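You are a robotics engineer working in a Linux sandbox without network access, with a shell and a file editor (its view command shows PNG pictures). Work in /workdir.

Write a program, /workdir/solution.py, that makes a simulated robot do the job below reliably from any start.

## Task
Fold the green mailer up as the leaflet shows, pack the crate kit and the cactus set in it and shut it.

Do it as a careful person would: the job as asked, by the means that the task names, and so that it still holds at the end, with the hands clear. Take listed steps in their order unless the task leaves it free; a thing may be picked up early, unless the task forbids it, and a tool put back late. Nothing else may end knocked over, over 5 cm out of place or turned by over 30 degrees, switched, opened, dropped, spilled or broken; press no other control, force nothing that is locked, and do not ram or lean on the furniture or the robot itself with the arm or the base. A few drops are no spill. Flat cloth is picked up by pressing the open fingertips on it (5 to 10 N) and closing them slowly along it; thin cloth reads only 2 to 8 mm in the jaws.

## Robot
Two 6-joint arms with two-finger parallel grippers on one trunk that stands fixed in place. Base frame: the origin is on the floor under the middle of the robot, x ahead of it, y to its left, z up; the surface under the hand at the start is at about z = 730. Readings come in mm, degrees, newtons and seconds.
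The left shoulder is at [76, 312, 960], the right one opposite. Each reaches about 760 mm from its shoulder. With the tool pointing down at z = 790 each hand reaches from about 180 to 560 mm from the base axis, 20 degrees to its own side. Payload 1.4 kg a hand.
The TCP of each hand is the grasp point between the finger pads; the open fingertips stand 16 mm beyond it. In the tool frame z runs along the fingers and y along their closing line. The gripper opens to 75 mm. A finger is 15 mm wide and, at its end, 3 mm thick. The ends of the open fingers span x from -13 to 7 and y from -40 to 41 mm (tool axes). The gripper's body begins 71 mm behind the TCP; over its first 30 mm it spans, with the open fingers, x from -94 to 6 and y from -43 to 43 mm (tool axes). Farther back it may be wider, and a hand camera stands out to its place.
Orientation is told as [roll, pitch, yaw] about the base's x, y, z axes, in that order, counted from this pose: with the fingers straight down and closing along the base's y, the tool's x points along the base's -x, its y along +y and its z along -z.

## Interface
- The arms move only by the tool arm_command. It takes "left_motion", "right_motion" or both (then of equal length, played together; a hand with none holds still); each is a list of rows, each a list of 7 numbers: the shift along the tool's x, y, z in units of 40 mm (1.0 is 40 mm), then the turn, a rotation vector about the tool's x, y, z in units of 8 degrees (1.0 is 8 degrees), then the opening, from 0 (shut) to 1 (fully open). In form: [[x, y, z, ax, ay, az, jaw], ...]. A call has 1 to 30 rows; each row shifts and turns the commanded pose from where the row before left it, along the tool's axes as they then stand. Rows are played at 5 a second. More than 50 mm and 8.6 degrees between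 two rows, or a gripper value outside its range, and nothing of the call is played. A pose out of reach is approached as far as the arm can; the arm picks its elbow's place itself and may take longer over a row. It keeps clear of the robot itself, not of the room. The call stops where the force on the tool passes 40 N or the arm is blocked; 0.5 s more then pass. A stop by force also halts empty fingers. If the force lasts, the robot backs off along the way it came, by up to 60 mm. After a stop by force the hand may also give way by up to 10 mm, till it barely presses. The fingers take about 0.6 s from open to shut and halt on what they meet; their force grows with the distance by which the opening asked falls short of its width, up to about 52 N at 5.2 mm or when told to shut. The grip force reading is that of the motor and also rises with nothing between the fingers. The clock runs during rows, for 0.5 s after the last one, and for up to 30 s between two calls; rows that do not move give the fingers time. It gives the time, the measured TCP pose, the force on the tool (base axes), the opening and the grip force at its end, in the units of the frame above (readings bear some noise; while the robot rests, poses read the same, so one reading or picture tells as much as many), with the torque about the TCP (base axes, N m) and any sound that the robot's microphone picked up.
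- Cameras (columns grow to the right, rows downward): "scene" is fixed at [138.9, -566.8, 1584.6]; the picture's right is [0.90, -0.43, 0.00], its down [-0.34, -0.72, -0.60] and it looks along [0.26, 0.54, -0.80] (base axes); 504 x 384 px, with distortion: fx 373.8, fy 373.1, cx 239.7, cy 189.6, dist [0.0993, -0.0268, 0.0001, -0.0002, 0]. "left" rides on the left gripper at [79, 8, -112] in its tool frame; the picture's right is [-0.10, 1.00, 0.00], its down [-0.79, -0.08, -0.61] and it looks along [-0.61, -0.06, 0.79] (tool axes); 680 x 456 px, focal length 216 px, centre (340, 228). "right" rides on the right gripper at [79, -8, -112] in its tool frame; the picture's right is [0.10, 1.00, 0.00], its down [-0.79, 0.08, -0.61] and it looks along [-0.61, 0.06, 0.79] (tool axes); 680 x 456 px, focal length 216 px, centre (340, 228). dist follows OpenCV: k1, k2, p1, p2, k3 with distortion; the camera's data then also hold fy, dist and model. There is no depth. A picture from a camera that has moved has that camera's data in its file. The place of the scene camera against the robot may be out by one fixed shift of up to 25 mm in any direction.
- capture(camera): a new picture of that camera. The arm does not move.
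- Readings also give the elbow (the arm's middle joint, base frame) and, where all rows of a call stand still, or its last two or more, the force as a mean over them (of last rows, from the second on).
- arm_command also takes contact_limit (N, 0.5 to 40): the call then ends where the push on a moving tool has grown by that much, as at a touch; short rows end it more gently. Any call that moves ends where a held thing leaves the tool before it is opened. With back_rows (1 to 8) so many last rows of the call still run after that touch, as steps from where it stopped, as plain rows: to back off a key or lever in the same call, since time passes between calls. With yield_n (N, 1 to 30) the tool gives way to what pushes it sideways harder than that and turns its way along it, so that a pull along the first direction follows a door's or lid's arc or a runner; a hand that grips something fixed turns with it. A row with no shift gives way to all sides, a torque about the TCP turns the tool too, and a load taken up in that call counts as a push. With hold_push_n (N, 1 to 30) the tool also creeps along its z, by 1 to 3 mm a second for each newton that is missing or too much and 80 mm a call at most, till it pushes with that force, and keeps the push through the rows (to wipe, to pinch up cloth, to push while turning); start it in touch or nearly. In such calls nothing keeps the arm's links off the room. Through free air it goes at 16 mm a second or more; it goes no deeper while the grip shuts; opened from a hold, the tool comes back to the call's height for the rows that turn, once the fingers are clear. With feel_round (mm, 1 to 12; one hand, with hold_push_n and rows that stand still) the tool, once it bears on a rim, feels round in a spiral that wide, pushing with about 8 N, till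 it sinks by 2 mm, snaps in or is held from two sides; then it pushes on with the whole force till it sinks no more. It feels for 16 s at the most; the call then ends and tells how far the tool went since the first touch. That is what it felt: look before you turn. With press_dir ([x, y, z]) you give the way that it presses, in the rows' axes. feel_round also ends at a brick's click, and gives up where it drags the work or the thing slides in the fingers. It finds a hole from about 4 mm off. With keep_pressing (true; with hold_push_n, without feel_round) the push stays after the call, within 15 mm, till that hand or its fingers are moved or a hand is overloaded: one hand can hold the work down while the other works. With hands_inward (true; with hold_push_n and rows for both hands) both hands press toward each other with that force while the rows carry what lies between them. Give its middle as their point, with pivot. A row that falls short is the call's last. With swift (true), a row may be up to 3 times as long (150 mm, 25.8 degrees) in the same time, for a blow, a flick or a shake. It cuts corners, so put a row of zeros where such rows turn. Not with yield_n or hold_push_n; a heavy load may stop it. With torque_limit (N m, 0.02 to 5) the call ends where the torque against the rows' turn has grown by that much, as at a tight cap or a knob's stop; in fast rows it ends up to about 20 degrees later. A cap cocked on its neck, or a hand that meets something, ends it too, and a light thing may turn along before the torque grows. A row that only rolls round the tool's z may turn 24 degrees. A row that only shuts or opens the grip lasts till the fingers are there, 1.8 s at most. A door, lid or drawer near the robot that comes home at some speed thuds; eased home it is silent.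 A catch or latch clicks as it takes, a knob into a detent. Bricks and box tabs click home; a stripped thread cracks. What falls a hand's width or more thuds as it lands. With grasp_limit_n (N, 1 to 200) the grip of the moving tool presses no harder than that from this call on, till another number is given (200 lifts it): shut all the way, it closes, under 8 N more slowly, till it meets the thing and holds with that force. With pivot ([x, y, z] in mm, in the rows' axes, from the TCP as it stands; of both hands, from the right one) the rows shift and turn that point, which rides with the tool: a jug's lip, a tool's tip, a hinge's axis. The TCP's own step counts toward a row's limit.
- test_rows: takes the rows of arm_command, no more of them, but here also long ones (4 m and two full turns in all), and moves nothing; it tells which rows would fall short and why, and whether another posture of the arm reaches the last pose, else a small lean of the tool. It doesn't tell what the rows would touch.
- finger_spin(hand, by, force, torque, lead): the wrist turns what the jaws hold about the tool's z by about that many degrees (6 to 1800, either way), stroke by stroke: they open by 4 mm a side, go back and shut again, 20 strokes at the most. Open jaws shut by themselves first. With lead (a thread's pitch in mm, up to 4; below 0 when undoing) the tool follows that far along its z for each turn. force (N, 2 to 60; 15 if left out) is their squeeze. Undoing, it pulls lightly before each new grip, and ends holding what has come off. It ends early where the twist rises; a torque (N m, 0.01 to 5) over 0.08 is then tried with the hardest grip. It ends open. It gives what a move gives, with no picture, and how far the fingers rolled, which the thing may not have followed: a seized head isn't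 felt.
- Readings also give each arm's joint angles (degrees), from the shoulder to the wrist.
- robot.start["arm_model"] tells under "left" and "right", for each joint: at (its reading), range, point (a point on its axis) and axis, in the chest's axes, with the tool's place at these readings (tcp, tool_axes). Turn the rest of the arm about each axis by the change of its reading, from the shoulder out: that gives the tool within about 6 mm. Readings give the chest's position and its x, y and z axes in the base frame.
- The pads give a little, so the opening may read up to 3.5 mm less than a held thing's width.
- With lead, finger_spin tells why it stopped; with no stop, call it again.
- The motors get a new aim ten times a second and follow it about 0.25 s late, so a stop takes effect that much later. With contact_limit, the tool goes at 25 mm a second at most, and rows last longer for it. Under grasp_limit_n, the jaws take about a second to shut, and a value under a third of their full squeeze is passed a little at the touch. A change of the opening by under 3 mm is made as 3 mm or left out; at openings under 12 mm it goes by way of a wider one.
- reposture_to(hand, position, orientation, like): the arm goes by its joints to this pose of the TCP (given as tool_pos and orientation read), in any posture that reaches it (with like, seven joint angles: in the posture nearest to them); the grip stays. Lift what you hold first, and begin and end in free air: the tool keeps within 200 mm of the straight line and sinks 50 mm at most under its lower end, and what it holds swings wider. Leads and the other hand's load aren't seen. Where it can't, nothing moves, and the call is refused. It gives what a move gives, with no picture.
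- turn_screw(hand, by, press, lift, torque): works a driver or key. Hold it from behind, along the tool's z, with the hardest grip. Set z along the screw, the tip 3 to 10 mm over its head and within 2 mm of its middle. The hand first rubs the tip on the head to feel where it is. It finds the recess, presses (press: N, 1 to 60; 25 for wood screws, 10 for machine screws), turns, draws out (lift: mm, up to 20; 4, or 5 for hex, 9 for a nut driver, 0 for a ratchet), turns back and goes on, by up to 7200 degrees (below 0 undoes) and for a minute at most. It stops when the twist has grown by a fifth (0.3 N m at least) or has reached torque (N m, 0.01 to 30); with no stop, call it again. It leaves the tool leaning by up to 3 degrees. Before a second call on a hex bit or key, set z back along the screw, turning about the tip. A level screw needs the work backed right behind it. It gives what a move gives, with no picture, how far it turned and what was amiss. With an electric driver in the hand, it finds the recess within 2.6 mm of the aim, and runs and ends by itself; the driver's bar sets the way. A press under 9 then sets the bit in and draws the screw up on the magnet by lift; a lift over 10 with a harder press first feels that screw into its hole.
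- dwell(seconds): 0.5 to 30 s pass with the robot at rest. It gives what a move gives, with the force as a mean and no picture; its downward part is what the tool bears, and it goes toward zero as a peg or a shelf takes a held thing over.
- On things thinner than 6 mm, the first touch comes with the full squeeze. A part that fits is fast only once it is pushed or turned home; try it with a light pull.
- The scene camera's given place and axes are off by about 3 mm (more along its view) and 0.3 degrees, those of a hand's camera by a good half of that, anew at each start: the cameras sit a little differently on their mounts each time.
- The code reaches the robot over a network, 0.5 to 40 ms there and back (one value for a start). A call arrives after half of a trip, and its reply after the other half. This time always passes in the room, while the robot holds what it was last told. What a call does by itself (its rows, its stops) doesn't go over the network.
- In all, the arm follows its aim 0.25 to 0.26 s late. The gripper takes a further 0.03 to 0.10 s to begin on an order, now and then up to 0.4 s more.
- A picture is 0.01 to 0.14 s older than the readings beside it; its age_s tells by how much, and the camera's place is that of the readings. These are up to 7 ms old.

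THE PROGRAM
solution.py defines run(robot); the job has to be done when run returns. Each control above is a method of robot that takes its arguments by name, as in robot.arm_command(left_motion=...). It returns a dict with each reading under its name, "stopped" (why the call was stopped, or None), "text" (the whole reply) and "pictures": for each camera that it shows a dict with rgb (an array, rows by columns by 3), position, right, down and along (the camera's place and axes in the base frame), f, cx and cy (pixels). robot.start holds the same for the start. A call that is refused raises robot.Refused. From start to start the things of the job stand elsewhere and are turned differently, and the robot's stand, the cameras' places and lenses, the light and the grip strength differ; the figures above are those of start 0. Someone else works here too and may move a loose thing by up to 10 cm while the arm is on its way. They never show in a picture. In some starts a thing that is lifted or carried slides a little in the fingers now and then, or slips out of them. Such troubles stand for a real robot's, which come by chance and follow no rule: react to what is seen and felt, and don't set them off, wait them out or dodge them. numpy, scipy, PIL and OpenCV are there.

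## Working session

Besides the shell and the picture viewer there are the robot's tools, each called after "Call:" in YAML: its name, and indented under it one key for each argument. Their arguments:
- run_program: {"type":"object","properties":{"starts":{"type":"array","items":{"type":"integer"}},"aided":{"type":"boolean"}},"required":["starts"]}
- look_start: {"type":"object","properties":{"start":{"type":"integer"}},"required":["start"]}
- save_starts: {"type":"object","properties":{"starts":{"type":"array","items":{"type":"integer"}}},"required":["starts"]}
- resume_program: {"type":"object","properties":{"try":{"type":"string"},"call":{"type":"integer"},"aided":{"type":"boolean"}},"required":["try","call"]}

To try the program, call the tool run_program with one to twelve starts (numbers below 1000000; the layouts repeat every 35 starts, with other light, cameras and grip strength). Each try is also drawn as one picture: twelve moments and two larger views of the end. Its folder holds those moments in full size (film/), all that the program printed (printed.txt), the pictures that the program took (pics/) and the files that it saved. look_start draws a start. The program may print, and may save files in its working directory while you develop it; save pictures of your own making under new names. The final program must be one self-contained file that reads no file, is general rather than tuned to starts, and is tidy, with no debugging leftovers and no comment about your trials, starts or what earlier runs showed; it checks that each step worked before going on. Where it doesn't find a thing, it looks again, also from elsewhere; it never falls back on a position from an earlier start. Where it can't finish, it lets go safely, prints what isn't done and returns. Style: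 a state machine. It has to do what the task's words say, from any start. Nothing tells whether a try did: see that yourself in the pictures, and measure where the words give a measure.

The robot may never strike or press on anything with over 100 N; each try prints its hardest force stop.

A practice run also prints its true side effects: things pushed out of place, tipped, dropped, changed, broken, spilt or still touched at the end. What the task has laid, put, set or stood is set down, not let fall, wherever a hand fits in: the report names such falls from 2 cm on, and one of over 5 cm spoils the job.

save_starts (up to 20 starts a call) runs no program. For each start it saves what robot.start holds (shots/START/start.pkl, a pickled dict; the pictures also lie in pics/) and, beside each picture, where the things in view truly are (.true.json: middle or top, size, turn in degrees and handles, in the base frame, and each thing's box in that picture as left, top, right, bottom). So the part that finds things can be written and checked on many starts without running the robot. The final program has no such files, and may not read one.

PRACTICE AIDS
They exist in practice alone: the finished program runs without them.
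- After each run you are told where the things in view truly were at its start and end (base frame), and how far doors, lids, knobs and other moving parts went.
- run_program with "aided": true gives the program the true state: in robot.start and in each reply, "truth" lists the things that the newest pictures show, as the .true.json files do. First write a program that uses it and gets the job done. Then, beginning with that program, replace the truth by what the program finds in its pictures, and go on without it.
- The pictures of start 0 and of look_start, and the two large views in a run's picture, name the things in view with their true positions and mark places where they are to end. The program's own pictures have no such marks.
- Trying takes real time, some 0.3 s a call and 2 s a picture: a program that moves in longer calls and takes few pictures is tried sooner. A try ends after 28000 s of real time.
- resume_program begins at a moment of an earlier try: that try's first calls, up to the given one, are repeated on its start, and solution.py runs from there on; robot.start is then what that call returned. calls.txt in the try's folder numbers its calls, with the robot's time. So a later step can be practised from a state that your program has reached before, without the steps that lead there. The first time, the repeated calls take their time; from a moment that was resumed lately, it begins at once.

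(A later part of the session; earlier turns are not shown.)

```bash
cd /workdir && cat src/g_2*.py src/g_3*.py src/g_4*.py
```

```text
    @staticmethod
    def check_grip(hand, name, least=0.8, most=6.0):
        if not least < hand.arm.gap < most:
            raise Trouble("the fingers missed the " + name)

    def wall_grip(self, hand, u, tip=0.0, shift=(0, 0, 0), grip=DEEP, **how):
        """A waypoint for fingers on both faces of the front wall, which leans out by `tip` more than at rest."""
        slant, (height, roll) = 90 - self.box.angle["front"] + tip, grip
        return hand.to(vec(u, -HALF_V - height * sin(slant), CARD / 2 + height * cos(slant)) + shift,
                       turn(EX, slant) @ lean(0, roll, 90), **how)

    def take_wall(self, hand, u, grip=DEEP):
        """Comes down the front wall's slant and grips it."""
        slant = 90 - self.box.angle["front"]
        over = vec(u + 15, -HALF_V - 72 * sin(slant), CARD / 2 + 72 * cos(slant))
        hand.go(*hand.travel(over, turn(EX, slant) @ lean(0, grip[1], 90), 40, 80), self.wall_grip(hand, u, grip=grip, speed=10), free=True)
        self.rig.settle(hand.side, within=1.5)
        hand.go(hand.to(gap=0, rows=4), grasp_limit_n=200)
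        rep("took", hand)
        self.check_grip(hand, "front wall")

    def hold_wall(self, hand, u, grip=DEEP):
        """Grips the front wall, stands it upright and presses the mailer on the table."""
        self.take_wall(hand, u, grip)
        self.holder, self.box.angle["front"] = hand, 86
        hand.go(self.wall_grip(hand, u, grip=grip, push=(0, 0, -6), speed=5, rows=3))

    def fold_back(self):
        self.raise_back()
        self.set_back()

    def raise_back(self):
        actor, holder, box = self.right, self.left, self.box

        def fork(rise, angle, u=62, shift=(0, 0, 0), **how):
            out, share = vec(0, cos(angle), sin(angle)), angle / 90
            hinge = vec(u, -HALF_V, CARD / 2) + 2 * HALF_V * vec(0, cos(rise), sin(rise))
            return actor.to(hinge + 115 * out + shift, tool_frame(-vec(1, -0.2 + 0.22 * share, 0.12 + 0.22 * share), -out), **how)

        up, R, first = vec(0, -15, 70), lean(30), box.angle["back"] + box.angle["lid"] / 2
        place = np.maximum(self.flat_place, (380, 0, -90))
        actor.park()
        if first < 28:
            self.take_wall(holder, 25)
            self.set_down = holder, [self.wall_grip(holder, 25, speed=10)]
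            lift = [self.wall_grip(holder, 25, 0, (0, 0, 15), speed=8)]
            if place[0] > box.place[0] + 20:  # the higher it hangs, the less far back its end reaches
                lift.append(self.wall_grip(holder, 25, 15, (0, -5, 88), speed=10))
            box.place = place
            holder.go(*lift, self.wall_grip(holder, 25, 29, up, speed=10))
            actor.go(*actor.rise(110), fork(0, first, 175, up + vec(0, -20, 14), gap=OPEN, joints=True), fork(0, first, shift=up, speed=15))
            actor.go(actor.to(gap=0, rows=4), grasp_limit_n=200)
            self.check_grip(actor, "lid", most=14)
            self.rig.move(left=[self.wall_grip(holder, 25, 17, rows=8)], right=[fork(16, 16 + first, rows=8)])
            self.set_down = actor, [fork(0, 22, speed=10)]
            rep("handed", actor, holder)
            holder.go(holder.to(gap=36, rows=3), self.wall_grip(holder, 40, 17, (0, -10, 45), speed=12),
                      self.wall_grip(holder, 40, 8, (0, -8, 85), speed=12), holder.to(vec(20, 0, 105), R, speed=15),
                      holder.to(vec(20, 8, 50), gap=OPEN, speed=12))
            rep("released", actor, holder)
            holder.go(holder.to(vec(20, -3, 24), speed=12))
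            self.rig.move(left=[holder.to(vec(20, -3, CARD + heel(R)), rows=6), holder.to(push=bear(R, 18), rows=3)],
                          right=[fork(0, 31, push=(0, -0.8, 1.4), rows=6), actor.to(rows=3)])
            self.set_down = None
        else:
            self.shift_to(place)
            holder.press(20, -3, R, OPEN, 18, 85)
            actor.go(*actor.rise(110), fork(0, first, 175, (0, 0, 14), gap=OPEN, joints=True), fork(0, first, speed=15))
        actor.go(*[fork(0, t, shift=5 * vec(0, -sin(t), cos(t)), gap=20, push=1.8 * vec(0, -sin(t), cos(t)), speed=10)
                   for t in (45, 60, 75, 88) if t > min(first, 80)])
        actor.go(actor.to(gap=0, rows=4))
        rep("up", actor, holder)
        self.check_grip(actor, "lid", most=14)
        far = np.linalg.norm(actor.where()[1:] - (HALF_V, CARD / 2))
        box.angle["back"] = 75
        self.rig.move(left=[holder.to(push=NO_PUSH, rows=3), holder.to(vec(30, -25, 85), speed=12), holder.to(vec(90, -40, 200), speed=25)],
                      right=[actor.to(push=NO_PUSH, rows=3)])
        actor.go(actor.to(actor.where() + vec(0, -5, 25), push=NO_PUSH, speed=10))
        out = -actor.axes()[:, 0]
        spot = (actor.where() + (140 - far) * unit(out * (0, 1, 1))) * (0, 1, 1) + 15 * EX
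        self.take_lid(holder, spot, np.degrees(np.arctan2(out[2], out[1])))
        actor.go(actor.to(gap=45, push=NO_PUSH, rows=3), actor.back(90))
        actor.park()

    def take_lid(self, hand, spot, angle):
        """Grips the standing lid from above, over the tuck flap."""
        R = turn(EX, angle - 90) @ lean(0, 34, 90)
        hand.go(*hand.travel(spot - 90 * R[:, 2], R, OPEN, 200), hand.to(spot, speed=15), free=True)
        hand.go(hand.to(gap=0, rows=4))
        rep("lid", hand)
        self.check_grip(hand, "lid")

    def set_back(self):
        """Tips the gripped lid over the base, which bears on the table, and presses the back wall down till its crease has set."""
        hand, helper, box = self.left, self.right, self.box

        def tipped(rise, wall, load, **how):
            lid = wall + 7 * load
            spot = vec(15, -HALF_V, CARD / 2) + sum(r * vec(0, cos(t), sin(t)) for r, t in ((97, rise), (58, wall), (82, lid)))
            return hand.to(spot, turn(EX, lid - 90) @ lean(0, 34, 90), push=(0, 0, -2.5 * load), **how)

        box.place = self.home.copy()
        self.set_down, self.holder = (hand, [tipped(1, 86, 0, speed=10)]), hand
        hand.go(tipped(45, 98, 0, speed=10), tipped(60, 120, 0, speed=10))
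        for rise, wall in ((40, 124), (20, 128), (0, 132), (0, 143)):
            hand.go(tipped(rise, wall, 1, speed=8))
        rep("first", hand)
        spot, inward = helper.on("back", 45, HALF_V + 50, 4, {"back": 143})
        helper.go(*helper.travel(spot - 25 * inward, lean(0, 28, 90), 0, 120), helper.to(spot, speed=5),
                  helper.to(push=8 * unit(inward - EZ), rows=5))
        rep("deep %s" % spot.round(), hand, helper)
        self.rig.wait(22)
        rep("held", hand, helper)
        helper.go(helper.to(push=NO_PUSH, rows=4), helper.to(spot - 30 * inward, speed=10))
        helper.park()
        box.angle["back"], self.back_set = 85, True
        hand.go(tipped(0, 120, 0.6, speed=10), tipped(1, 100, 0.3, speed=10), tipped(1, 86, 0, speed=10))
        self.set_down = None
        hand.go(hand.to(gap=50, rows=3), hand.back(85))
        hand.park()

    def let_go(self, hand):
        hand.go(hand.to(push=NO_PUSH, rows=2), hand.to(gap=44, rows=3), hand.back(55))
        self.box.angle["front"] = min(self.box.angle["front"], 89.5 if self.locked else 80)
        hand.park(100)

    def lid_grip(self, hand, wall, lift=0.0, tip=0.0, **how):
        """A waypoint for fingers on both faces of the standing lid, with the back wall at this angle."""
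        spot = hand.on("lid", 25, LID_V + 84, -CARD / 2, {"back": wall})[0]
        return hand.to(spot + lift * EZ, turn(EX, wall + tip + self.box.angle["lid"] - 90) @ lean(0, 42, 90), **how)

    def hold_lid(self, hand, wall=86):
        """Takes the standing lid from above and stands the back wall nearly upright on the table."""
        R = turn(EX, 6) @ lean(0, 42, 90)
        spot = hand.on("lid", 25, LID_V + 84, -CARD / 2)[0] + 8 * EY
        hand.go(*hand.travel(spot - 85 * R[:, 2], R, OPEN, 200), hand.to(spot, speed=15), free=True)
        hand.go(self.lid_grip(hand, wall, speed=8), hand.to(gap=0, rows=6), hand.to(push=(0, 0, -4), rows=3), grasp_limit_n=200)
        self.holder, self.box.angle["back"] = hand, wall
        rep("lid", hand)
        self.check_grip(hand, "lid")

    def leave_lid(self, hand):
        R = turn(EX, 6) @ lean(0, 42, 90)
        hand.go(hand.to(push=NO_PUSH, rows=2), hand.to(gap=OPEN, rows=3), hand.to(hand.where() - 85 * R[:, 2] + 8 * EY, R, speed=15))
        hand.park()

    def fold_ear(self, side, end):
        actor, holder = self.pair(side)
        name = "%s %s ear" % (side, end)
        if end == "back":
            self.hold_lid(holder)
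        else:
            self.hold_wall(holder, 38)
        self.hover(actor, {"back": (65, 95)})
        self.push_ear(actor, name)
        actor.park()
        (self.leave_lid if end == "back" else self.let_go)(holder)

    def push_ear(self, hand, name):
        """Pushes an ear round its crease with the shut fingers, and holds it until the crease has set."""
        back = "back" in name
        top = 157 if back else 144

        def contact(angle, load=0.0, shift=(0, 0, 0), **how):
            spot, inward = hand.on(name, EAR_U + 34, 60 if back else -67, 5, {name: angle})
            R = turn(EZ, np.interp(angle, (0, 90, 150), (10, -25, -46))) @ lean(0, 52) if back else lean(0, 44, 90)
            spot[2] = 16 if back else 19
            return hand.to(spot + shift, R, 0, load * inward, **how)

        first = self.box.angle[name] - 25
        away = vec(55, 5, 30) if back else vec(20, -5, 55)
        hand.go(*hand.rise(70), contact(first, shift=away, speed=20), contact(first, speed=12))
        for t in (*np.arange(first + 35, top - 10, 25), top):
            if hand.follow([contact(t, 1.5, speed=8)], 6, 2) > 12:
                break
        else:
            self.rig.wait(12)
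        rep("%.0f" % t, hand)
        self.box.angle[name] = 0.6 * t
        hand.ease()
        hand.go(*[contact(a, speed=10) for a in np.linspace(t - 25, min(t - 30, 70), 3)],
                contact(min(t - 30, 70), shift=(40, 0, 35), speed=15))

    def hover(self, hand, ranges):
        """Looks at the mailer from over the hand's own side of it."""
        hand.go(*hand.travel(vec(175, -10, 90), lean(10, 28), 0, 90), free=True)
        return self.observe([hand.side], ranges, 10)

    @staticmethod
    def under_side(hand, angle, reach=108, shift=(0, 0, 0), **how):
        """A waypoint for the shut fingers under the side panel at this angle, so far from its crease."""
        outer = hand.side + " outer"
        spot = hand.on(outer, HALF_U + reach, -3, 5, {outer: angle})[0]
        return hand.to(spot + shift, lean(28, np.interp(angle, (30, 90), (50, 40))), 0, **how)

    def raise_side(self, side):
        """Lifts the mailer by its lid to get the fingers under the side panel, and bends that up."""
        actor, holder = self.pair(side)
        under, self.heard = partial(self.under_side, actor), self.rig.clicks
        self.hold_lid(holder, 85)
        self.hover(actor, {"back": (60, 95)})
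        actor.go(under(0, 150, (0, 0, 50), speed=20), free=True)
        self.set_down = holder, [self.lid_grip(holder, 85, speed=8)]
        holder.go(self.lid_grip(holder, 86, 54, 3, push=NO_PUSH, speed=8))
        self.rig.settle(holder.side, within=2)
        actor.go(under(0, 145, (0, 0, 20), speed=12), under(0, 108, (0, 0, 18), speed=10), under(0, 108, (0, 0, 46), speed=8))
        self.rig.move(**{side: [under(30, rows=8)], holder.side: [self.lid_grip(holder, 84, 8, rows=8)]})
        self.rig.settle(holder.side, within=2)
        self.set_down = None
        holder.go(self.lid_grip(holder, 84, push=(0, 0, -4), rows=4))
        actor.go(*[under(t, speed=12) for t in (45, 60, 78)], actor.to(rows=10))
        rep("raised", actor, holder)
        actor.go(*[under(t, speed=15) for t in (60, 45, 30)], under(28, 160, speed=15))
        self.box.angle[side + " outer"] = 40
        actor.park()
        holder.go(self.lid_grip(holder, 89, speed=4), holder.to(rows=5))
        self.leave_lid(holder)

    def curled(self, side):
        """Whether the last pictures show the side panel rolled before and sprung open, rather than straight."""
        shapes = [Mailer(self.box.place, {**self.box.angle, side + " top": top, side + " inner": inner}) for top, inner in ((2, 2), (44, 68))]
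        straight, rolled = (shape.scan(self.views, side + " outer", 10, 92) for shape in shapes)
        self.box.angle = shapes[int(rolled > straight)].angle
        return rolled > straight

    def roll_side(self, side):
        """Rolls the raised side panel over the ears and pinches it till its tab is in the slot."""
        actor, holder = self.pair(side)
        outer, top, inner = (side + part for part in (" outer", " top", " inner"))
        under, again = partial(self.under_side, actor), self.curled(side)
        first = dict(self.box.angle)

        def over(angle, **how):
            roll = np.interp(angle, (0, 60, 90, 120, 150), (40, 27, 25, 19, 10))
            spot, inward = actor.on(inner, INNER_U + 42, -3, np.interp(angle, (60, 130), (4, 0)),
                                    {outer: 90, top: min(angle, 90), inner: max(0, angle - 90)})
            outside = 84 if again else np.interp(angle, (0, 45, 90, 130), (80, 94, 93, 87))
            push = inward * np.interp(angle, (90, 140), (1.5, 0)) - EX * again * np.interp(angle, (110, 146), (2.5, 0))
            return actor.to(spot, lean(33, roll), max(0.0, (outside - spot[0]) / cos(roll)), push, finger=-1, **how)

        if first["back"] < 77:
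            self.hold_lid(holder, 89)
            self.leave_lid(holder)
        self.hold_wall(holder, 38, SIDELONG)
        if not again:
            low = max(first[outer] - 15, 10)
            actor.go(*actor.rise(110), under(low, 160, (25, 0, 20), joints=True), under(low, 150, speed=15), under(low, speed=10),
                     *[under(t, speed=12) for t in (30, 45, 60, 75, 88) if t > min(first[outer], 80)])
            self.box.angle.update({outer: 80, top: 5, inner: 5})
            angles = (15, 40, 65, 90, 110, 130, 146)
        else:
            actor.go(*actor.rise(110), actor.to(vec(190, -3, 70), lean(28, 45), OPEN, finger=1, joints=True),
                     *[actor.to(vec(u, -3, w), finger=1, speed=12) for u, w in ((165, 40), (135, 26), (96, 38))], over(90, speed=6))
            self.box.angle[outer] = 86
            angles = (110, 130, 146)
        rep("up", actor, holder)
        self.observe([side], {outer: (75 if again else 0, 95), "back": (65, 95)}, 6)
        if self.box.angle[outer] < 60:
            raise Trouble("the %s wall did not rise" % side)
        actor.go(*[over(t, speed=8) for t in angles])
        self.box.angle.update({outer: 52, top: 44, inner: 68})
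        rep("over", actor, holder, finger=-1)
        if not self.lock_tab(actor):
            raise Trouble("the %s tab is not in its slot" % side)
        self.box.angle.update({name: 89.5 for name in (outer, side + " front ear", side + " back ear")})
        self.box.angle.update({top: 84, inner: 96, "front": 88, "back": 88})
        self.locked.add(side)
        actor.park()
        self.let_go(holder)

    def lock_tab(self, hand):
        """Pinches the doubled wall, its tab riding over the base, rocks the hand to hook the tab into its slot, and
        presses the wall's top; tells whether the tab has clicked home."""
        def pinch(w, roll, gap, **how):
            return hand.to(vec(75, -3, w), lean(33, roll), gap, finger=-1, shut=True, **how)

        hand.go(hand.to(vec(53, -3, 18), lean(33, -7), 37, NO_PUSH, finger=-1, speed=4))
        hand.go(pinch(20, -7, 15, rows=8), pinch(20, 0, 10, rows=4), grasp_limit_n=25)
        rep("shut", hand, finger=-1)
        hooked = hand.arm.gap < 13
        for press in (14, 20) * hooked:
            if self.rig.clicks > self.heard:
                break
            hand.go(hand.to(push=(0, 0, -press), rows=3), pinch(18, -16, 20, rows=8), pinch(18, 0, 10, rows=6))
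            rep("rocked", hand, finger=-1)
        hand.go(hand.to(push=NO_PUSH, rows=2), hand.to(gap=30, rows=3), hand.to(vec(80, -25, 85), lean(33, 10), 36, speed=12), free=True)
        rep("left", hand)
        R = lean(10, 4, 90)
        for u in (78, 73, 83) * hooked:
            if self.rig.clicks > self.heard:
                break
            hand.go(hand.to(vec(u, -4, 85), R, 0, speed=15), hand.to(vec(u, -2, 70), speed=8), free=True)
            self.rig.settle(hand.side)
            hand.go(hand.to(vec(u, -2, 61), speed=4), hand.to(push=bear(R, 22), rows=6), hand.to(rows=2))
            rep("pressed", hand)
            hand.go(hand.to(push=NO_PUSH, rows=4), hand.to(vec(u, -4, 85), speed=10))
        return self.rig.clicks > self.heard
```

```bash
cd /workdir && cat src/g_5*.py src/g_6*.py
```

```text
    def spot(self, pack, hand, centre, span, level=TABLE_Z):
        """Tells whether the hand's camera shows the pack near a place."""
        view = self.rig.look(hand.side)
        found = pack.find(view, centre, span, level)
        note("pack", pack.name[:4], np.round(pack.scores[:2], 2).tolist(), pack.place, self.rig.robot.truth.get(pack.name, {}).get("centre"), self.rig.robot.truth.get(pack.name, {}).get("yaw"), views=[view], job=None)
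        return found

    def seek(self, pack):
        """Searches the table from both sides for a pack; gives the hand on its side, or None."""
        for hand in self.pair(pack.side):
            s = hand.arm.sign
            for x, y, pitch, jaw, centre in SEARCHES:
                hand.go(*hand.rise(120), Way(vec(x, y * s, 900), from_rpy(0, pitch, 0), jaw=jaw, joints=True), free=True)
                if self.spot(pack, hand, vec(*centre) * (1, s), 240):
                    pack.side = "left" if pack.place[1] > self.box.place[1] else "right"
                    if pack.side != hand.side:
                        hand.park()
                    return self.pair(pack.side)[0]
            hand.park()
        return None

    @staticmethod
    def pack_grip(hand, yaw):
        """Tool axes that lean to the hand's own side and close across a pack turned by `yaw`."""
        return turn(EZ, yaw) @ (hand.flip[:, None] * lean(0, PACK_ROLL, 90) * vec(1, hand.flip[0], 1))

    def grip_for(self, pack, hand, chosen=None):
        """The tool axes with which the hand best takes the pack by two sides, or None; a grip once chosen is preferred."""
        def room(R):
            u, v, w = self.box.local(pack.at(z=7) + BODY @ R.T).T
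            from_walls = np.max([np.abs(u) - HALF_U, np.abs(v) - HALF_V, w - 60], 0)
            from_lid = np.maximum(np.abs(u) - WING_U - 50, np.abs(v - HALF_V) - 14)
            apart = np.minimum(from_walls, from_lid).min() if self.locked else 99
            reach = min(hand.arm.reach(pack.at(z=z), R) for z in (5, 90))
            same = chosen is not None and R[:, 0] @ chosen[:, 0] > 0.85
            return min(reach - 7, apart - 10) > -4 * same, same, min(apart, 25), reach

        for askew in ((0,), (-9, 9)):
            best = max((self.pack_grip(hand, pack.place[2] + yaw + off)
                        for yaw in range(0, 360, 180 if pack.half[0] > 30 else 90) for off in askew), key=room)
            if room(best)[0]:
                return best
        return None

    def pull_near(self, pack, hand):
        """Has a close look at a far pack and drags it nearer under the fingertips; tells whether it was there."""
        arm, expected, press = hand.arm, pack.at(z=TALL), 7.0
        eye = expected + 55 * unit((arm.points[0] - expected) * (1, 1, 0)) + 80 * EZ
        R = arm.reaching(eye, -10)
        if R is None:
            raise Trouble("the %s lies out of reach" % pack.name)
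        hand.go(*hand.rise(90), Way(eye, R, jaw=1, joints=True), free=True)
        if not self.spot(pack, hand, expected, 110):
            return False
        top = pack.at(z=TALL)
        if np.linalg.norm(top - expected) > 35:
            return True
        way = vec(495, arm.sign * np.clip(abs(top[1]), NEAREST_Y, 260), top[2]) - top
        # the fingertips slip on the pack, so they set out from beyond its middle
        spots = [top - beyond * unit(way) for beyond in (12, 4, -4)]
        first, R = next(((p, R) for p in spots for R in [arm.reaching(p, -10)] if R is not None), (None, None))
        if R is None:
            raise Trouble("the %s lies out of reach" % pack.name)
        first, way = first + heel(R) * EZ, way * min(1.1, 75 / np.linalg.norm(way))
        hand.go(Way(first + 20 * EZ, R, jaw=0.3, speed=15), free=True)
        self.rig.settle(hand.side, within=1.5)
        hand.go(Way(first, speed=6), Way(push=(0, 0, -press), rows=3))
        rep("on top", hand)
        on_top = arm.pose()[0][2] > first[2] - 11
        if on_top:
            hand.go(Way(first + way, push=(*(0.2 * press * unit(way)[:2]), -press), speed=8), Way(rows=2))
        rep("pulled", hand)
        here = np.r_[arm.pose()[0][:2], first[2]]
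        hand.go(Way(here, push=NO_PUSH, rows=3), Way(here + 70 * EZ, speed=15), free=True)
        pack.place[:2] += 0.87 * (here - first)[:2]
        return on_top

    def give_way(self, pack, hand):
        """Keeps the standing mailer so far to the side of a pack that the hand has room."""
        s = hand.arm.sign
        most = min(0.0, max(s * pack.place[1], NEAREST_Y) - ELBOW_ROOM)
        self.shift_to(self.home + EY * s * np.clip(s * self.box.place[1], NEAREST_Y - ELBOW_ROOM, most))

    def take(self, pack, hand):
        """Picks up a pack that has been seen on the table; gives the hand that holds it."""
        seen, R = True, None
        for _ in range(14):
            hand = hand if seen else self.seek(pack)
            if hand is None:
                raise Trouble("the %s is not in sight" % pack.name)
            if len(self.locked) == 2:
                self.give_way(pack, hand)
            R, expected = self.grip_for(pack, hand, R), pack.at()
            if R is None:
                seen = self.pull_near(pack, hand)
                continue
            hand.go(*hand.rise(90), Way(pack.at(z=90), R, jaw=1, joints=True), Way(pack.at(z=55), speed=15), free=True)
            seen = self.spot(pack, hand, expected, 75)
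            held = self.grip_for(pack, hand, R)
            if not seen or held is None or np.linalg.norm(pack.at() - expected) > 25 or held[:, 0] @ R[:, 0] < 0.85:
                continue
            width = 2 * pack.half[int(abs(held[:, 1] @ (pack.at(1) - pack.at())) < 0.7)]
            hand.go(Way(pack.at(z=28), held, speed=8), free=True)
            self.rig.settle(hand.side, within=1.5)
            hand.go(Way(pack.at(z=7), speed=6), Way(jaw=0, rows=7), grasp_limit_n=18)
            rep("gripped", hand)
            if abs(hand.arm.gap - width) < 5:
                self.set_down = hand, [Way(pack.at(z=45), held, joints=True), Way(pack.at(z=7), speed=8)]
                hand.go(Way(pack.at(z=45), speed=10), free=True, carrying=True)
                return hand
            hand.go(Way(jaw=1, rows=3), *hand.rise(90))
            seen = False
        raise Trouble("the %s cannot be picked up" % pack.name)

    def in_way(self, pack):
        return pack.place[0] < 500 and abs(pack.place[1]) < 290

    def set_aside(self, pack):
        """Finds a pack and, if it lies where the mailer is worked on, sets it farther back."""
        hand = self.seek(pack)
        if hand is None:
            raise Trouble("the %s is not in sight" % pack.name)
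        y = pack.place[1]
        others = [other.at() for other in self.packs if other is not pack and other.place is not None]
        spots = [vec(ahead, hand.arm.sign * aside, TABLE_Z) for ahead in (525, 545) for aside in np.linspace(max(abs(y) - 10, 175), 170, 4)]
        spots = [p for p in spots if not self.box.covers(p, 58) and all(np.linalg.norm(p - other) > 110 for other in others)]
        if self.in_way(pack) and spots:
            hand = self.take(pack, hand)
            hand.go(Way(spots[0] + 45 * EZ, self.pack_grip(hand, 30 * hand.arm.sign - 90), speed=15), free=True, carrying=True)
            self.rig.settle(hand.side, within=1.5)
            hand.go(Way(spots[0] + 6 * EZ, speed=6), Way(rows=2), Way(jaw=1, rows=4), Way(spots[0] + 70 * EZ, speed=12))
            self.set_down, pack.place[:2] = None, spots[0][:2]
        hand.park()

    def clear_way(self):
        for pack in self.packs:
            self.set_aside(pack)

    def keep_clear(self):
        """Sets aside a pack that the last pictures show to have come in the way."""
        for pack, view in [(pack, view) for pack in self.packs for view in self.views if view.arm]:
            if pack.find(view, (400, 200 * view.arm.sign), 110) and self.in_way(pack) and pack.place[0] < 485:
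                note("in the way", pack.name, pack.place)
                pack.side = view.arm.side
                self.set_aside(pack)

    def put_in(self, pack, hand, level):
        """Sets the pack that the hand holds down in the middle of the box."""
        R, width, aside = lean(11, PACK_ROLL, 90), hand.arm.gap, np.clip(hand.where()[0], 215, 250)
        hand.go(hand.to(vec(aside, -15, 55), R, joints=True), free=True, carrying=True)
        self.set_down = hand, [hand.to(vec(aside, -15, 85), speed=15), hand.to(vec(aside, -15, 12), speed=8)]
        hand.go(hand.to(vec(170, -25, 90), speed=20), free=True, carrying=True)
        if self.observe([*HANDS, "scene"], {"lid": (-15, 25)}) < LIKELY:
            raise Trouble("the mailer is not in sight")
        if abs(hand.arm.gap - width) > 5:
            raise Trouble("the %s slipped from the fingers" % pack.name)
        hand.go(hand.to(vec(0, -5, 85), speed=15), free=True, carrying=True)
        self.set_down = None
        self.rig.settle(hand.side, within=1.5)
        rep("over", hand)
        hand.go(hand.to(vec(0, 0, level + 30), speed=8), hand.to(vec(0, 1, level + 15), speed=5), hand.to(rows=2))
        rep("down", hand)
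        hand.go(hand.to(gap=width + 6, rows=4), hand.to(vec(12, -2, 70), speed=10))

    def stow(self, pack):
        """Puts a pack in the box, if it lies on the table, and makes sure that it is in there."""
        hand, level = self.seek(pack), CARD + TALL * len(self.packed)
        if hand:
            hand = self.take(pack, hand)
            self.put_in(pack, hand, level)
        viewer, R = hand or self.pair(pack.side)[0], lean(11, PACK_ROLL, 90)
        viewer.go(*viewer.travel(vec(30, -12, 100), R, OPEN, 70 if hand else 120), free=True)
        found = self.spot(pack, viewer, self.box.at(0, 0, 0), 45, TABLE_Z + level)
        viewer.park()
        if not found and (not hand or self.seek(pack)):
            raise Trouble("the %s is not in the mailer" % pack.name)
        self.packed.append(pack)

    def clamp(self, hand, name, spot, R, aside, thick, press):
        """Comes in from a place `aside`, shuts the fingers on the card and presses the mailer on the table."""
        hand.go(*hand.travel(spot + aside, R, 40, 90), free=True)
        self.rig.settle(hand.side, within=2)
        hand.go(hand.to(spot, speed=10), hand.to(gap=0, rows=6), hand.to(push=(0, 0, -press), rows=3), grasp_limit_n=200)
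        rep("clamp", hand)
        self.holder = hand
        self.check_grip(hand, name, *thick)

    def side_grip(self, hand):
        """Place and tool axes for fingers on both faces of a side wall, and the room that they leave the arm;
        the hand leans forward, out of the tuck's way."""
        for pitch in np.arange(38 + np.clip(self.box.angle["lid"] - 5, 0, 9), 33, -1.5):
            spot, R = vec(79.5, -20 + 0.45 * (pitch - 38), 47), lean(pitch)
            room = min(hand.arm.reach(way.tip, way.R) for way in (hand.to(spot + OVER_SIDE, R), hand.to(spot)))
            if room > -1:
                break
        return spot, R, room

    def hold_side(self, hand, press):
        spot, R, _ = self.side_grip(hand)
        self.clamp(hand, "side wall", spot, R, OVER_SIDE, (5, 14), press)
        return spot

    @staticmethod
    def leave_side(hand):
        hand.go(hand.to(gap=36, push=NO_PUSH, rows=4), hand.to(hand.where() + OVER_SIDE, speed=15))
        hand.park()

    def fold_on_lid(self, actor, name, u, v, R, away, pinches, seconds, backing, give):
        """Folds a flap of the standing lid: the front finger pushes it round, as hard as it takes, until the other
        finger is behind the lid; then the two pinch it on, to the angles and with the shares of that force in `pinches`,
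        and hold it for some seconds. The hand that holds the mailer pushes back with the share `backing` of the force."""
        holder, panel = self.pair(actor.side)[1], PANELS[name]
        behind = actor.on("lid", 0, LID_V + 50)[0][1]

        def contact(angle, load=0.0, pull=0.0, shift=(0, 0, 0), **how):
            spot, inward = actor.on(name, u, v, np.interp(angle, (0, 90, 130), (6, 3, 1)), {name: angle})
            outward = actor.on(name, u, v, 0, {name: angle - 90})[1]
            spot = spot - EY * give * np.interp(angle, (10, 35, 65, 105), (0, 1, 0.8, 0.1)) * (load > 0.9)
            gap = max(0.0, behind + np.interp(angle, (40, 100, 135), (0, 7, 0)) - spot[1])
            return actor.to(spot + shift, R, gap, load * inward + pull * outward, finger=-1, **how), spot, inward, outward

        def play(way):
            back = Way(push=vec(*(-backing * way.push[:2]), holder.arm.push[2]), rows=2)
            self.rig.move(**{actor.side: [way], holder.side: [back]})

        first = min(self.box.angle[name], 85)
        actor.go(*actor.rise(90), contact(first - 22, shift=away, joints=True)[0], contact(first - 22, speed=15)[0], free=True)
        self.rig.settle(actor.side, within=2)
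        load, pull = 1.5, 0.0
        for angle in np.linspace(first + 8, 112, max(2, int((120 - first) / 14))):
            for _ in range(6):
                way, spot, inward, outward = contact(angle, load, pull, speed=6)
                play(way)
                lag = spot - actor.where(-1)
                load = np.clip(load + np.clip(0.25 * lag @ inward, -2, 2), 1, 14)
                pull = np.clip(pull + 0.2 * lag @ outward, -0.5 * load, 0.5 * load)
                if lag @ inward < 4:
                    break
            self.box.angle[name] = angle
            rep("%.0f %.1fN %.1f" % (angle, load, pull), actor, holder, finger=-1)
            if lag @ inward > 10:
                break
        else:
            for angle, share in pinches:
                play(contact(angle, share * load, 2.0, speed=4)[0])
                rep("%.0f" % angle, actor, holder, finger=-1)
            self.rig.wait(seconds)
        self.box.angle[name] = 0.6 * angle
        for share, left in ((0.85, 0.2), (0.72, 0.2), (0.58, 0.05), (0.42, 0)):
            play(contact(share * angle, left * load, speed=6)[0])
        actor.go(contact(0.42 * angle, shift=away, speed=15)[0])

    def fold_tuck(self):
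        actor, holder, box = self.right, self.left, self.box
        self.hover(holder, {"lid": (-15, 25), "tuck": (-15, 90)})
        R = turn(EX, box.angle["back"] + box.angle["lid"] - 90) @ lean(0, 66, 90)
        self.clamp(holder, "lid", holder.on("lid", 56, LID_V + 34, -CARD / 2)[0], R, -65 * R[:, 2], (0.8, 6), 5)
        self.fold_on_lid(actor, "tuck", -8, TUCK_V + 38, lean(6, 35, 90), vec(120, 0, 30), [(124, 0.7)], 3, 0.8, 0)
        actor.park(150)
        holder.go(holder.to(gap=30, push=NO_PUSH, rows=4), holder.back(65))
        holder.park()

    def fold_wing(self, side):
        actor, holder = self.pair(side)
        name = side + " wing"
        self.hover(holder, {"lid": (-15, 25)})
        self.hold_side(holder, 7)
        self.hover(actor, {name: (-15, 120)})
        actor.go(actor.to(vec(190, 20, 110), lean(0, 66, 90), joints=True))
        self.fold_on_lid(actor, name, WING_U + 31, LID_V + 40, lean(0, 68, 90), vec(70, 0, 15),
                         [(128, 0.7), (143, 0.35), (156, 0.2)], 15, 0.3, 12)
        actor.park()
        self.leave_side(holder)

    def shut_lid(self):
        """Bears on the tuck till the lid leans, bends the tuck between two fingers, puts it in behind the front wall
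        and presses the lid home."""
        hand = self.right

        def straddle(lid, tuck, shift=(0, 0, 0), **how):
            angles = {"lid": lid, "tuck": tuck}
            front = hand.on("tuck", 0, TUCK_V + 38, np.interp(lid + tuck, (110, 160), (3, 0.5)), angles)[0]
            back, inward = hand.on("lid", 0, TUCK_V - 36, np.interp(tuck, (95, 120), (7, 0)), angles)
            span = back - front
            pitch = max(np.degrees(np.arctan2(span[2], span[1])), np.interp(lid, (0, 25), (6, 2)))
            if tuck > 115:  # a stiff lid is tipped by its top, with the finger flat behind it
                pitch = max(pitch, min(33, lid - 3 - 2 * max(0, first - 6)))
            gap = span @ inward / (vec(0, cos(pitch), sin(pitch)) @ inward)
            return hand.to(front + shift, turn(EX, pitch) @ lean(0, 32, 90), min(OPEN, gap), finger=-1, **how)

        def pressing(lid, gap, press, **how):
            spot = hand.on("lid", 0, TUCK_V - 34, 2, {"lid": lid})[0]
            return hand.to(spot, turn(EX, 12) @ lean(0, 32, 90), gap, (0, 0, -press), 1, **how)

        self.hover(hand, {"tuck": (25, 90), "lid": (-15, 60)})
        first, tuck = self.box.angle["lid"], self.box.angle["tuck"]
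        hand.go(*hand.rise(150), straddle(first, tuck, (110, 0, 25), joints=True), straddle(first, tuck, (0, 0, 14), speed=15), free=True)
        self.rig.settle(hand.side, within=2)
        hand.go(straddle(first + 2, tuck + 4, speed=5), *[straddle(max(lid, first + 5), t, push=(0, 0, -press), speed=5)
                                                          for lid, t, press in ((9, 82, 2.5), (13, 100, 3.5), (17, 114, 3.5), (24, 121, 4))])
        rep("bent", hand, finger=-1)
        for lid in (36, 46, 56, 66):
            hand.follow([straddle(max(lid, first + 5), 121, push=(0, -0.5, np.interp(lid, (36, 55), (-4, -2.5))), speed=6)], 5, 2)
            rep("%.0f" % lid, hand, finger=-1)
        hand.go(pressing(70, 46, 5.5, speed=8), pressing(72, 66, 5.5, rows=2))
        rep("opened", hand, finger=1)
        hand.follow([pressing(lid, 66, 5.5, speed=4) for lid in (80, 92)], 4, 2)
        hand.go(pressing(92, 66, 8, rows=4))
        rep("home", hand, finger=1)
        self.rig.wait(25)
        self.box.angle.update({"lid": 90, "tuck": 90, "left wing": 90, "right wing": 90})
        hand.go(hand.to(gap=OPEN, push=NO_PUSH, rows=2), *hand.rise(170), hand.to(vec(150, -10, 170)))
        hand.park()
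```

```bash
cd /workdir && cat src/g_7*.py src/dev.py src/x.py src/x3.py b.sh tmp/smoke.sh
```

```text
    def shift_to(self, goal):
        """Slides the mailer to a place, unless it stands there: by its front wall or, once the tuck hangs over that, by a side."""
        def room(hand):
            hands = [Hand(self.rig, hand.side, Mailer(place)) for place in (self.box.place, goal)]
            if by_side:
                return min(self.side_grip(there)[2] for there in hands)
            return min(hand.arm.reach(way.tip, way.R) for way in (self.wall_grip(there, 15) for there in hands))

        off, by_side = self.box.place - goal, self.box.angle["tuck"] > 30
        if abs(off[0] - 2) < 17 and abs(off[1]) < 18 and abs(wrap(off[2])) < 7:
            return
        self.left.park()
        self.right.park()
        hand = max((self.left, self.right), key=room)
        if by_side:
            spot = self.hold_side(hand, 0)
        else:
            self.take_wall(hand, 15)
        self.box.place = goal.copy()
        hand.go(hand.to(spot + EZ, speed=8) if by_side else self.wall_grip(hand, 15, 0, EZ, speed=8), free=True)
        self.rig.settle(hand.side, within=1.5)
        (self.leave_side if by_side else self.let_go)(hand)
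        self.survey({})

    def survey(self, ranges):
        """With the hands away: finds the mailer and the creases named in `ranges`, from elsewhere if need be."""
        if self.observe(["left", "right", "scene"], ranges) < LIKELY:
            self.look_around()
            if self.observe(["left", "right", "scene"], ranges) < LIKELY:
                raise Trouble("the mailer is not in sight")

    def stand_clear(self):
        """Sets down and lets go of whatever is held, and takes both hands away, the one that holds the mailer last."""
        def attempt(hand, move):
            try:
                move()
            except self.mishaps:
                self.rig.halt(hand.side)

        for side in HANDS:
            self.rig.halt(side)
        (carrier, ways), self.set_down = self.set_down or (None, ()), None
        if carrier and carrier.arm.gap > 0.8:
            attempt(carrier, lambda: carrier.go(*ways))
        for hand in sorted((self.left, self.right), key=lambda hand: hand is self.holder):
            if not hand.parked():
                attempt(hand, lambda: hand.go(Way(jaw=min(1.0, (hand.arm.gap + 32) / OPEN), rows=5)))
                for _ in range(3):
                    attempt(hand, lambda: hand.go(hand.back(28)))
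                attempt(hand, lambda: hand.go(*hand.rise(130)))
                attempt(hand, lambda: hand.park(0))

    def states(self):
        def folded(name, least):
            return lambda: self.box.angle[name] > least

        walls, lid = {"back": (60, 95), "front": (60, 92)}, {"lid": (-15, 25)}
        states = [State("find the blank", self.find), State("clear the way", self.clear_way),
                  State("slide the blank into place", lambda: self.bring(self.flat_place), {}),
                  State("fold the front wall", self.fold_front, {"front": (0, 105)}, folded("front", 72), 7),
                  State("fold the back wall", self.fold_back, {"back": (-5, 105), "front": (50, 95), "lid": (-10, 30)},
                        lambda: self.back_set and self.box.angle["back"] > 70)]
        for side, end in (("right", "back"), ("left", "back"), ("left", "front"), ("right", "front")):
            name = "%s %s ear" % (side, end)
            states.append(State("fold the " + name, partial(self.fold_ear, side, end), {**walls, name: (-70, 115)}, folded(name, 76)))
        for side in ("right", "left"):
            outer = {side + " outer": (0, 95), **walls}
            states.append(State("raise the %s side" % side, partial(self.raise_side, side), outer, folded(side + " outer", 22)))
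            states.append(State("roll the %s side" % side, partial(self.roll_side, side),
                                outer, lambda side=side: side in self.locked))
        for pack in self.packs:
            states.append(State("pack the " + pack.name, partial(self.stow, pack), {}, lambda pack=pack: pack in self.packed, 5, False))
        states.append(State("fold the tuck", self.fold_tuck, {"tuck": (-15, 90), **lid}, folded("tuck", 40)))
        for side in ("right", "left"):
            name = side + " wing"
            states.append(State("fold the " + name, partial(self.fold_wing, side), {name: (-15, 120), **lid}, folded(name, 84)))
        return states + [State("shut the lid", self.shut_lid, {"lid": (0, 94), "tuck": (20, 98)}, folded("lid", 82))]

    def pass_through(self, state):
        """Acts, looks, and acts again until the state's work is seen to be done; gives what went wrong, or None."""
        trouble, lost = None, False
        for attempt in range(state.tries):
            try:
                if lost:
                    self.survey(state.ranges)
                    if state.worked and state.worked():
                        return None
                if state.at_home and self.box.angle["back"] > 70 and self.box.angle["lid"] < 18:
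                    self.shift_to(self.home)
                if state.ranges is not None and len(self.locked) < 2:
                    self.keep_clear()
                state.action()
                if state.worked is None:
                    return None
                self.survey({k: span for k, span in state.ranges.items() if k.split()[0] not in self.locked or "wing" in k})
                if state.worked():
                    return None
                trouble, lost = "the card does not stay folded", False
            except self.mishaps as mishap:
                trouble, lost = str(mishap), state.ranges is not None
                mishap_note(mishap)
                self.stand_clear()
            save("r%d" % self.rig.robot.n, self, "RETRY " + trouble)
        return trouble

    def work(self, first=0, last=99):
        states = self.states()
        for number, state in list(enumerate(states))[first:last]:
            save("s%d" % number, self, state.name)
            trouble = self.pass_through(state)
            if trouble:
                print("Not done: %s (%s)." % ("; ".join(s.name for s in states[number:]), trouble))
                log("GAVE UP")
                return
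        save("end", self, "END")
        print("The mailer is packed and shut.")


# ======================= dev helpers
import pickle, time, os, json
np.set_printoptions(precision=1,suppress=True,linewidth=200)
LOGF=None;DRY=False;JOB=None
def log(*a):
    global LOGF
    if DRY: return
    if LOGF is None: LOGF=open('log.txt','a')
    print(*[f'{x:.2f}' if isinstance(x,float) else x for x in a],file=LOGF,flush=True)
SHORT={'front wall':('F','front'),'back wall':('B','back'),'lid':('lid','lid'),'tuck flap':('tuck','tuck')}
for s_,c_ in(('left','L'),('right','R')):
    SHORT.update({s_+' '+a:(c_+b,s_+' '+c) for a,b,c in(('front ear','fe','front ear'),('back ear','be','back ear'),('outer wall','o','outer'),('wall top','t','top'),('inner wall','i','inner'),('lid wing','w','wing'))})
class Spy:
    def __init__(s,robot,n=0):
        s.robot=robot;s.n=n;s.start=robot.start;s.Refused=robot.Refused;s.truth={};s.told={};s.last='';s.fresh={};s.t=0;s.take(robot.start)
    def take(s,r):
        s.t=r.get('t',s.t)
        if r.get('truth'):
            s.fresh={t['name']:t for t in r['truth']};s.truth.update(s.fresh)
    def __getattr__(s,k):
        f=getattr(s.robot,k)
        def g(**kw):
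            old=s.fresh;r=f(**kw);s.n+=1;s.take(r)
            if k=='capture' and s.last=='capture': s.fresh={**old,**s.fresh}
            s.last=k
            if k=='arm_command':
                ex=[l[:150] for l in r['text'].split('\n') if not l.startswith(('left_','right_','chest','t:')) and 'joints allow' not in l and 'stops so far' not in l]
                if ex: log('   #',s.n,ex)
            return r
        return g
    def now(s): return {v[1]:s.truth['green mailer '+k]['now'] for k,v in SHORT.items() if 'green mailer '+k in s.truth}
    def angles(s):
        o=' '.join(f"{v[0]}={s.fresh['green mailer '+k]['now']:.0f}" for k,v in SHORT.items() if 'green mailer '+k in s.fresh and abs(s.fresh['green mailer '+k]['now']-s.told.get(k,0))>1.5)
        s.told.update({k:s.fresh['green mailer '+k]['now'] for k,v in SHORT.items() if v[0]+'=' in o})
        m=s.fresh.get('green mailer')
        return o+(f" |{m['centre'][0]:.0f},{m['centre'][1]:.0f},{m['yaw']:.0f}"+(f" tilt {m['tilt']}" if m['tilt'] else '') if m else '')
def reg():
    import sys,types
    m=types.ModuleType('sol');m.__dict__.update(globals());sys.modules['sol']=m
    for v in list(globals().values()):
        if isinstance(v,type) and v.__module__==__name__: v.__module__='sol'
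def save(name,job,tag=''):
    if DRY: return
    reg();r=job.rig.robot;job.rig.robot=None;m=job.mishaps;job.mishaps=None;v=job.views;job.views=[]
    pickle.dump((job,r.n),open(f'ck_{name}.pkl','wb'));job.rig.robot=r;job.mishaps=m;job.views=v
    if r.t>1650: raise SystemError('too long')
    log('CK',name,tag,'call',r.n,'t',int(r.t),time.strftime('%H:%M'),'cpu',int(time.process_time()))
def load(path,robot):
    global JOB
    reg();JOB,n=pickle.load(open('/workdir/runs/'+path,'rb'))
    JOB.rig.robot=Spy(robot,n);JOB.mishaps=(Trouble,robot.Refused);return JOB
def new(robot):
    global JOB
    JOB=Job(Spy(robot));return JOB
def note(*a,views=None,job=None,quiet=False,ranges=()):
    if DRY: return
    spy=JOB.rig.robot;t=spy.now()
    if views:
        b=JOB.box;reg()
        pickle.dump(([{k:x for k,x in v.__dict__.items() if k not in('green','mix','arm','shade')} for v in views],b.place,b.angle,t),open(f'ob_{spy.n:03d}.pkl','wb'))
    if quiet: return
    if job:
        b=job.box;fr=[v for k,v in SHORT.items() if 'green mailer '+k in spy.fresh]
        log(spy.n,*a,b.place,' '.join(f'{v[0]}~{b.angle[v[1]]:.0f}' for v in SHORT.values() if v[1] in ranges or v in fr and abs(b.angle[v[1]]-t[v[1]])>4),'::',spy.angles())
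    else: log(spy.n,*a)
def rep(tag,*hs,finger=0):
    if DRY: return
    f=lambda x:'('+','.join(f'{v:.0f}' for v in x)+')'
    log(JOB.rig.robot.n,tag,*[f"{h.side[0]}:{f(h.where(finger))} e{f(h.flip*(h.box.R.T@(h.arm.pose()[0]-h.arm.aim()[0])))} F{f(h.flip*(h.box.R.T@h.arm.force))} g{h.arm.gap:.0f}" for h in hs],'::',JOB.rig.robot.angles())
def mishap_note(e):
    import traceback
    if DRY: raise e
    log('MISHAP',str(e)[:150],[x.name for x in traceback.extract_tb(e.__traceback__)[1:] if x.name not in('go','move','send','plan')][-3:])
def cheat(job):
    if not DRY: job.box.angle.update(job.rig.robot.now())
def guard(f):
    def run(robot):
        try: f(robot)
        except Exception as e:
            if DRY: raise
            import traceback;log('EXC',repr(e)[:200],[f'{x.name}:{x.line[:50]}' for x in traceback.extract_tb(e.__traceback__)[1:] if x.name not in('go','move','send')][-3:])
    return run
def drift(job,tag=''):
    rig=job.rig;Q={s:[] for s in HANDS};A=rig.arm
    for sg in (1,-1):
        rig.send({s:[A[s].row_to(A[s].q_aim+sg*d) for d in (1.2,2.5,2.5,1.2,0,0)] for s in HANDS})
        for s in HANDS: Q[s].append(A[s].q.copy());A[s].way[:]=-sg
    f=lambda x:' '.join(f'{v:.2f}' for v in x)
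    log('drift',tag,*[f"{s[0]}: {f(np.mean(Q[s],0)-A[s].q_aim)} half {f((Q[s][0]-Q[s][1])/2)}" for s in HANDS])
def auto(robot,*paths):
    """loads the checkpoint that fits the resumed moment"""
    reg();best=[]
    for p in paths:
        j,n=pickle.load(open('/workdir/runs/'+p,'rb'));r=j.rig.reply;s=robot.start
        best.append((sum(np.abs(np.array(r[k+'_joint angles'])-s[k+'_joint angles']).sum() for k in HANDS)*10+abs(r['t']-s['t'])*.2,p))
    p=min(best)[1];log('LOAD',p,min(best)[0]);return load(p,robot)
@guard
def run(robot):
    new(robot).work()
@guard
def run(robot):
    j=new(robot);n=int(os.getcwd().split('start')[-1].split('/')[0]);plan=FORCE.get(n,'')
    log('FORCE',plan)
    if 'L' in plan:
        def once(hand):
            del j.lock_tab
            def pinch(w, roll, gap, **how): return hand.to(vec(75, -3, w), lean(33, roll), gap, finger=-1, shut=True, **how)
            hand.go(hand.to(vec(53, -3, 18), lean(33, -7), 37, NO_PUSH, finger=-1, speed=4))
            hand.go(pinch(20, -7, 15, rows=8), pinch(20, 0, 10, rows=4), grasp_limit_n=25);rep("shut", hand, finger=-1)
            hand.go(hand.to(push=NO_PUSH, rows=2), hand.to(gap=30, rows=3), hand.to(vec(80, -25, 85), lean(33, 10), 36, speed=12), free=True);rep("left", hand)
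            return False
    for number,state in enumerate(j.states()):
        save("s%d"%number,j,state.name)
        if number==10 and 'L' in plan: j.lock_tab=once
        if number==17 and 'S' in plan: j.shift_to(j.home+vec(26,24,5))
        if number==18 and 'H' in plan:
            real=j.right.follow
            def stop(*a):
                del j.right.follow;real(*a);rep('36',j.right,finger=-1);raise Trouble('forced')
            j.right.follow=stop
        if j.pass_through(state):
            log("GAVE UP",state.name)
            if number in (1,13,14): continue
            return
    save("end",j,"END")
FORCE={221:'',223:'S',229:'L',240:'H',241:'',242:'L',219:'S',212:'H',224:'',216:'LH',244:'',232:''}
#!/bin/bash
cd /workdir/src; cat a_core.py b_view.py c_model.py c_pack.py d_cal.py e_hand.py f_job.py g_*.py dev.py ${1:-x.py} > ../solution.py 2>/dev/null; cd ..; python3 -m py_compile solution.py
#!/bin/bash
# smoke.sh START: runs solution.py against a robot that fails at its first call
mkdir -p /tmp/sm/000_start$1; cd /tmp/sm/000_start$1; rm -f log.txt
python3 - <<'E'
import pickle
class R:
    start=pickle.load(open('/workdir/shots/0/start.pkl','rb'))
    class Refused(Exception): pass
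    def arm_command(s,**k): raise SystemExit('reached the first call')
g={'__name__':'solution'};exec(open('/workdir/solution.py').read(),g);g['run'](R())
E
cat log.txt 2>/dev/null
```

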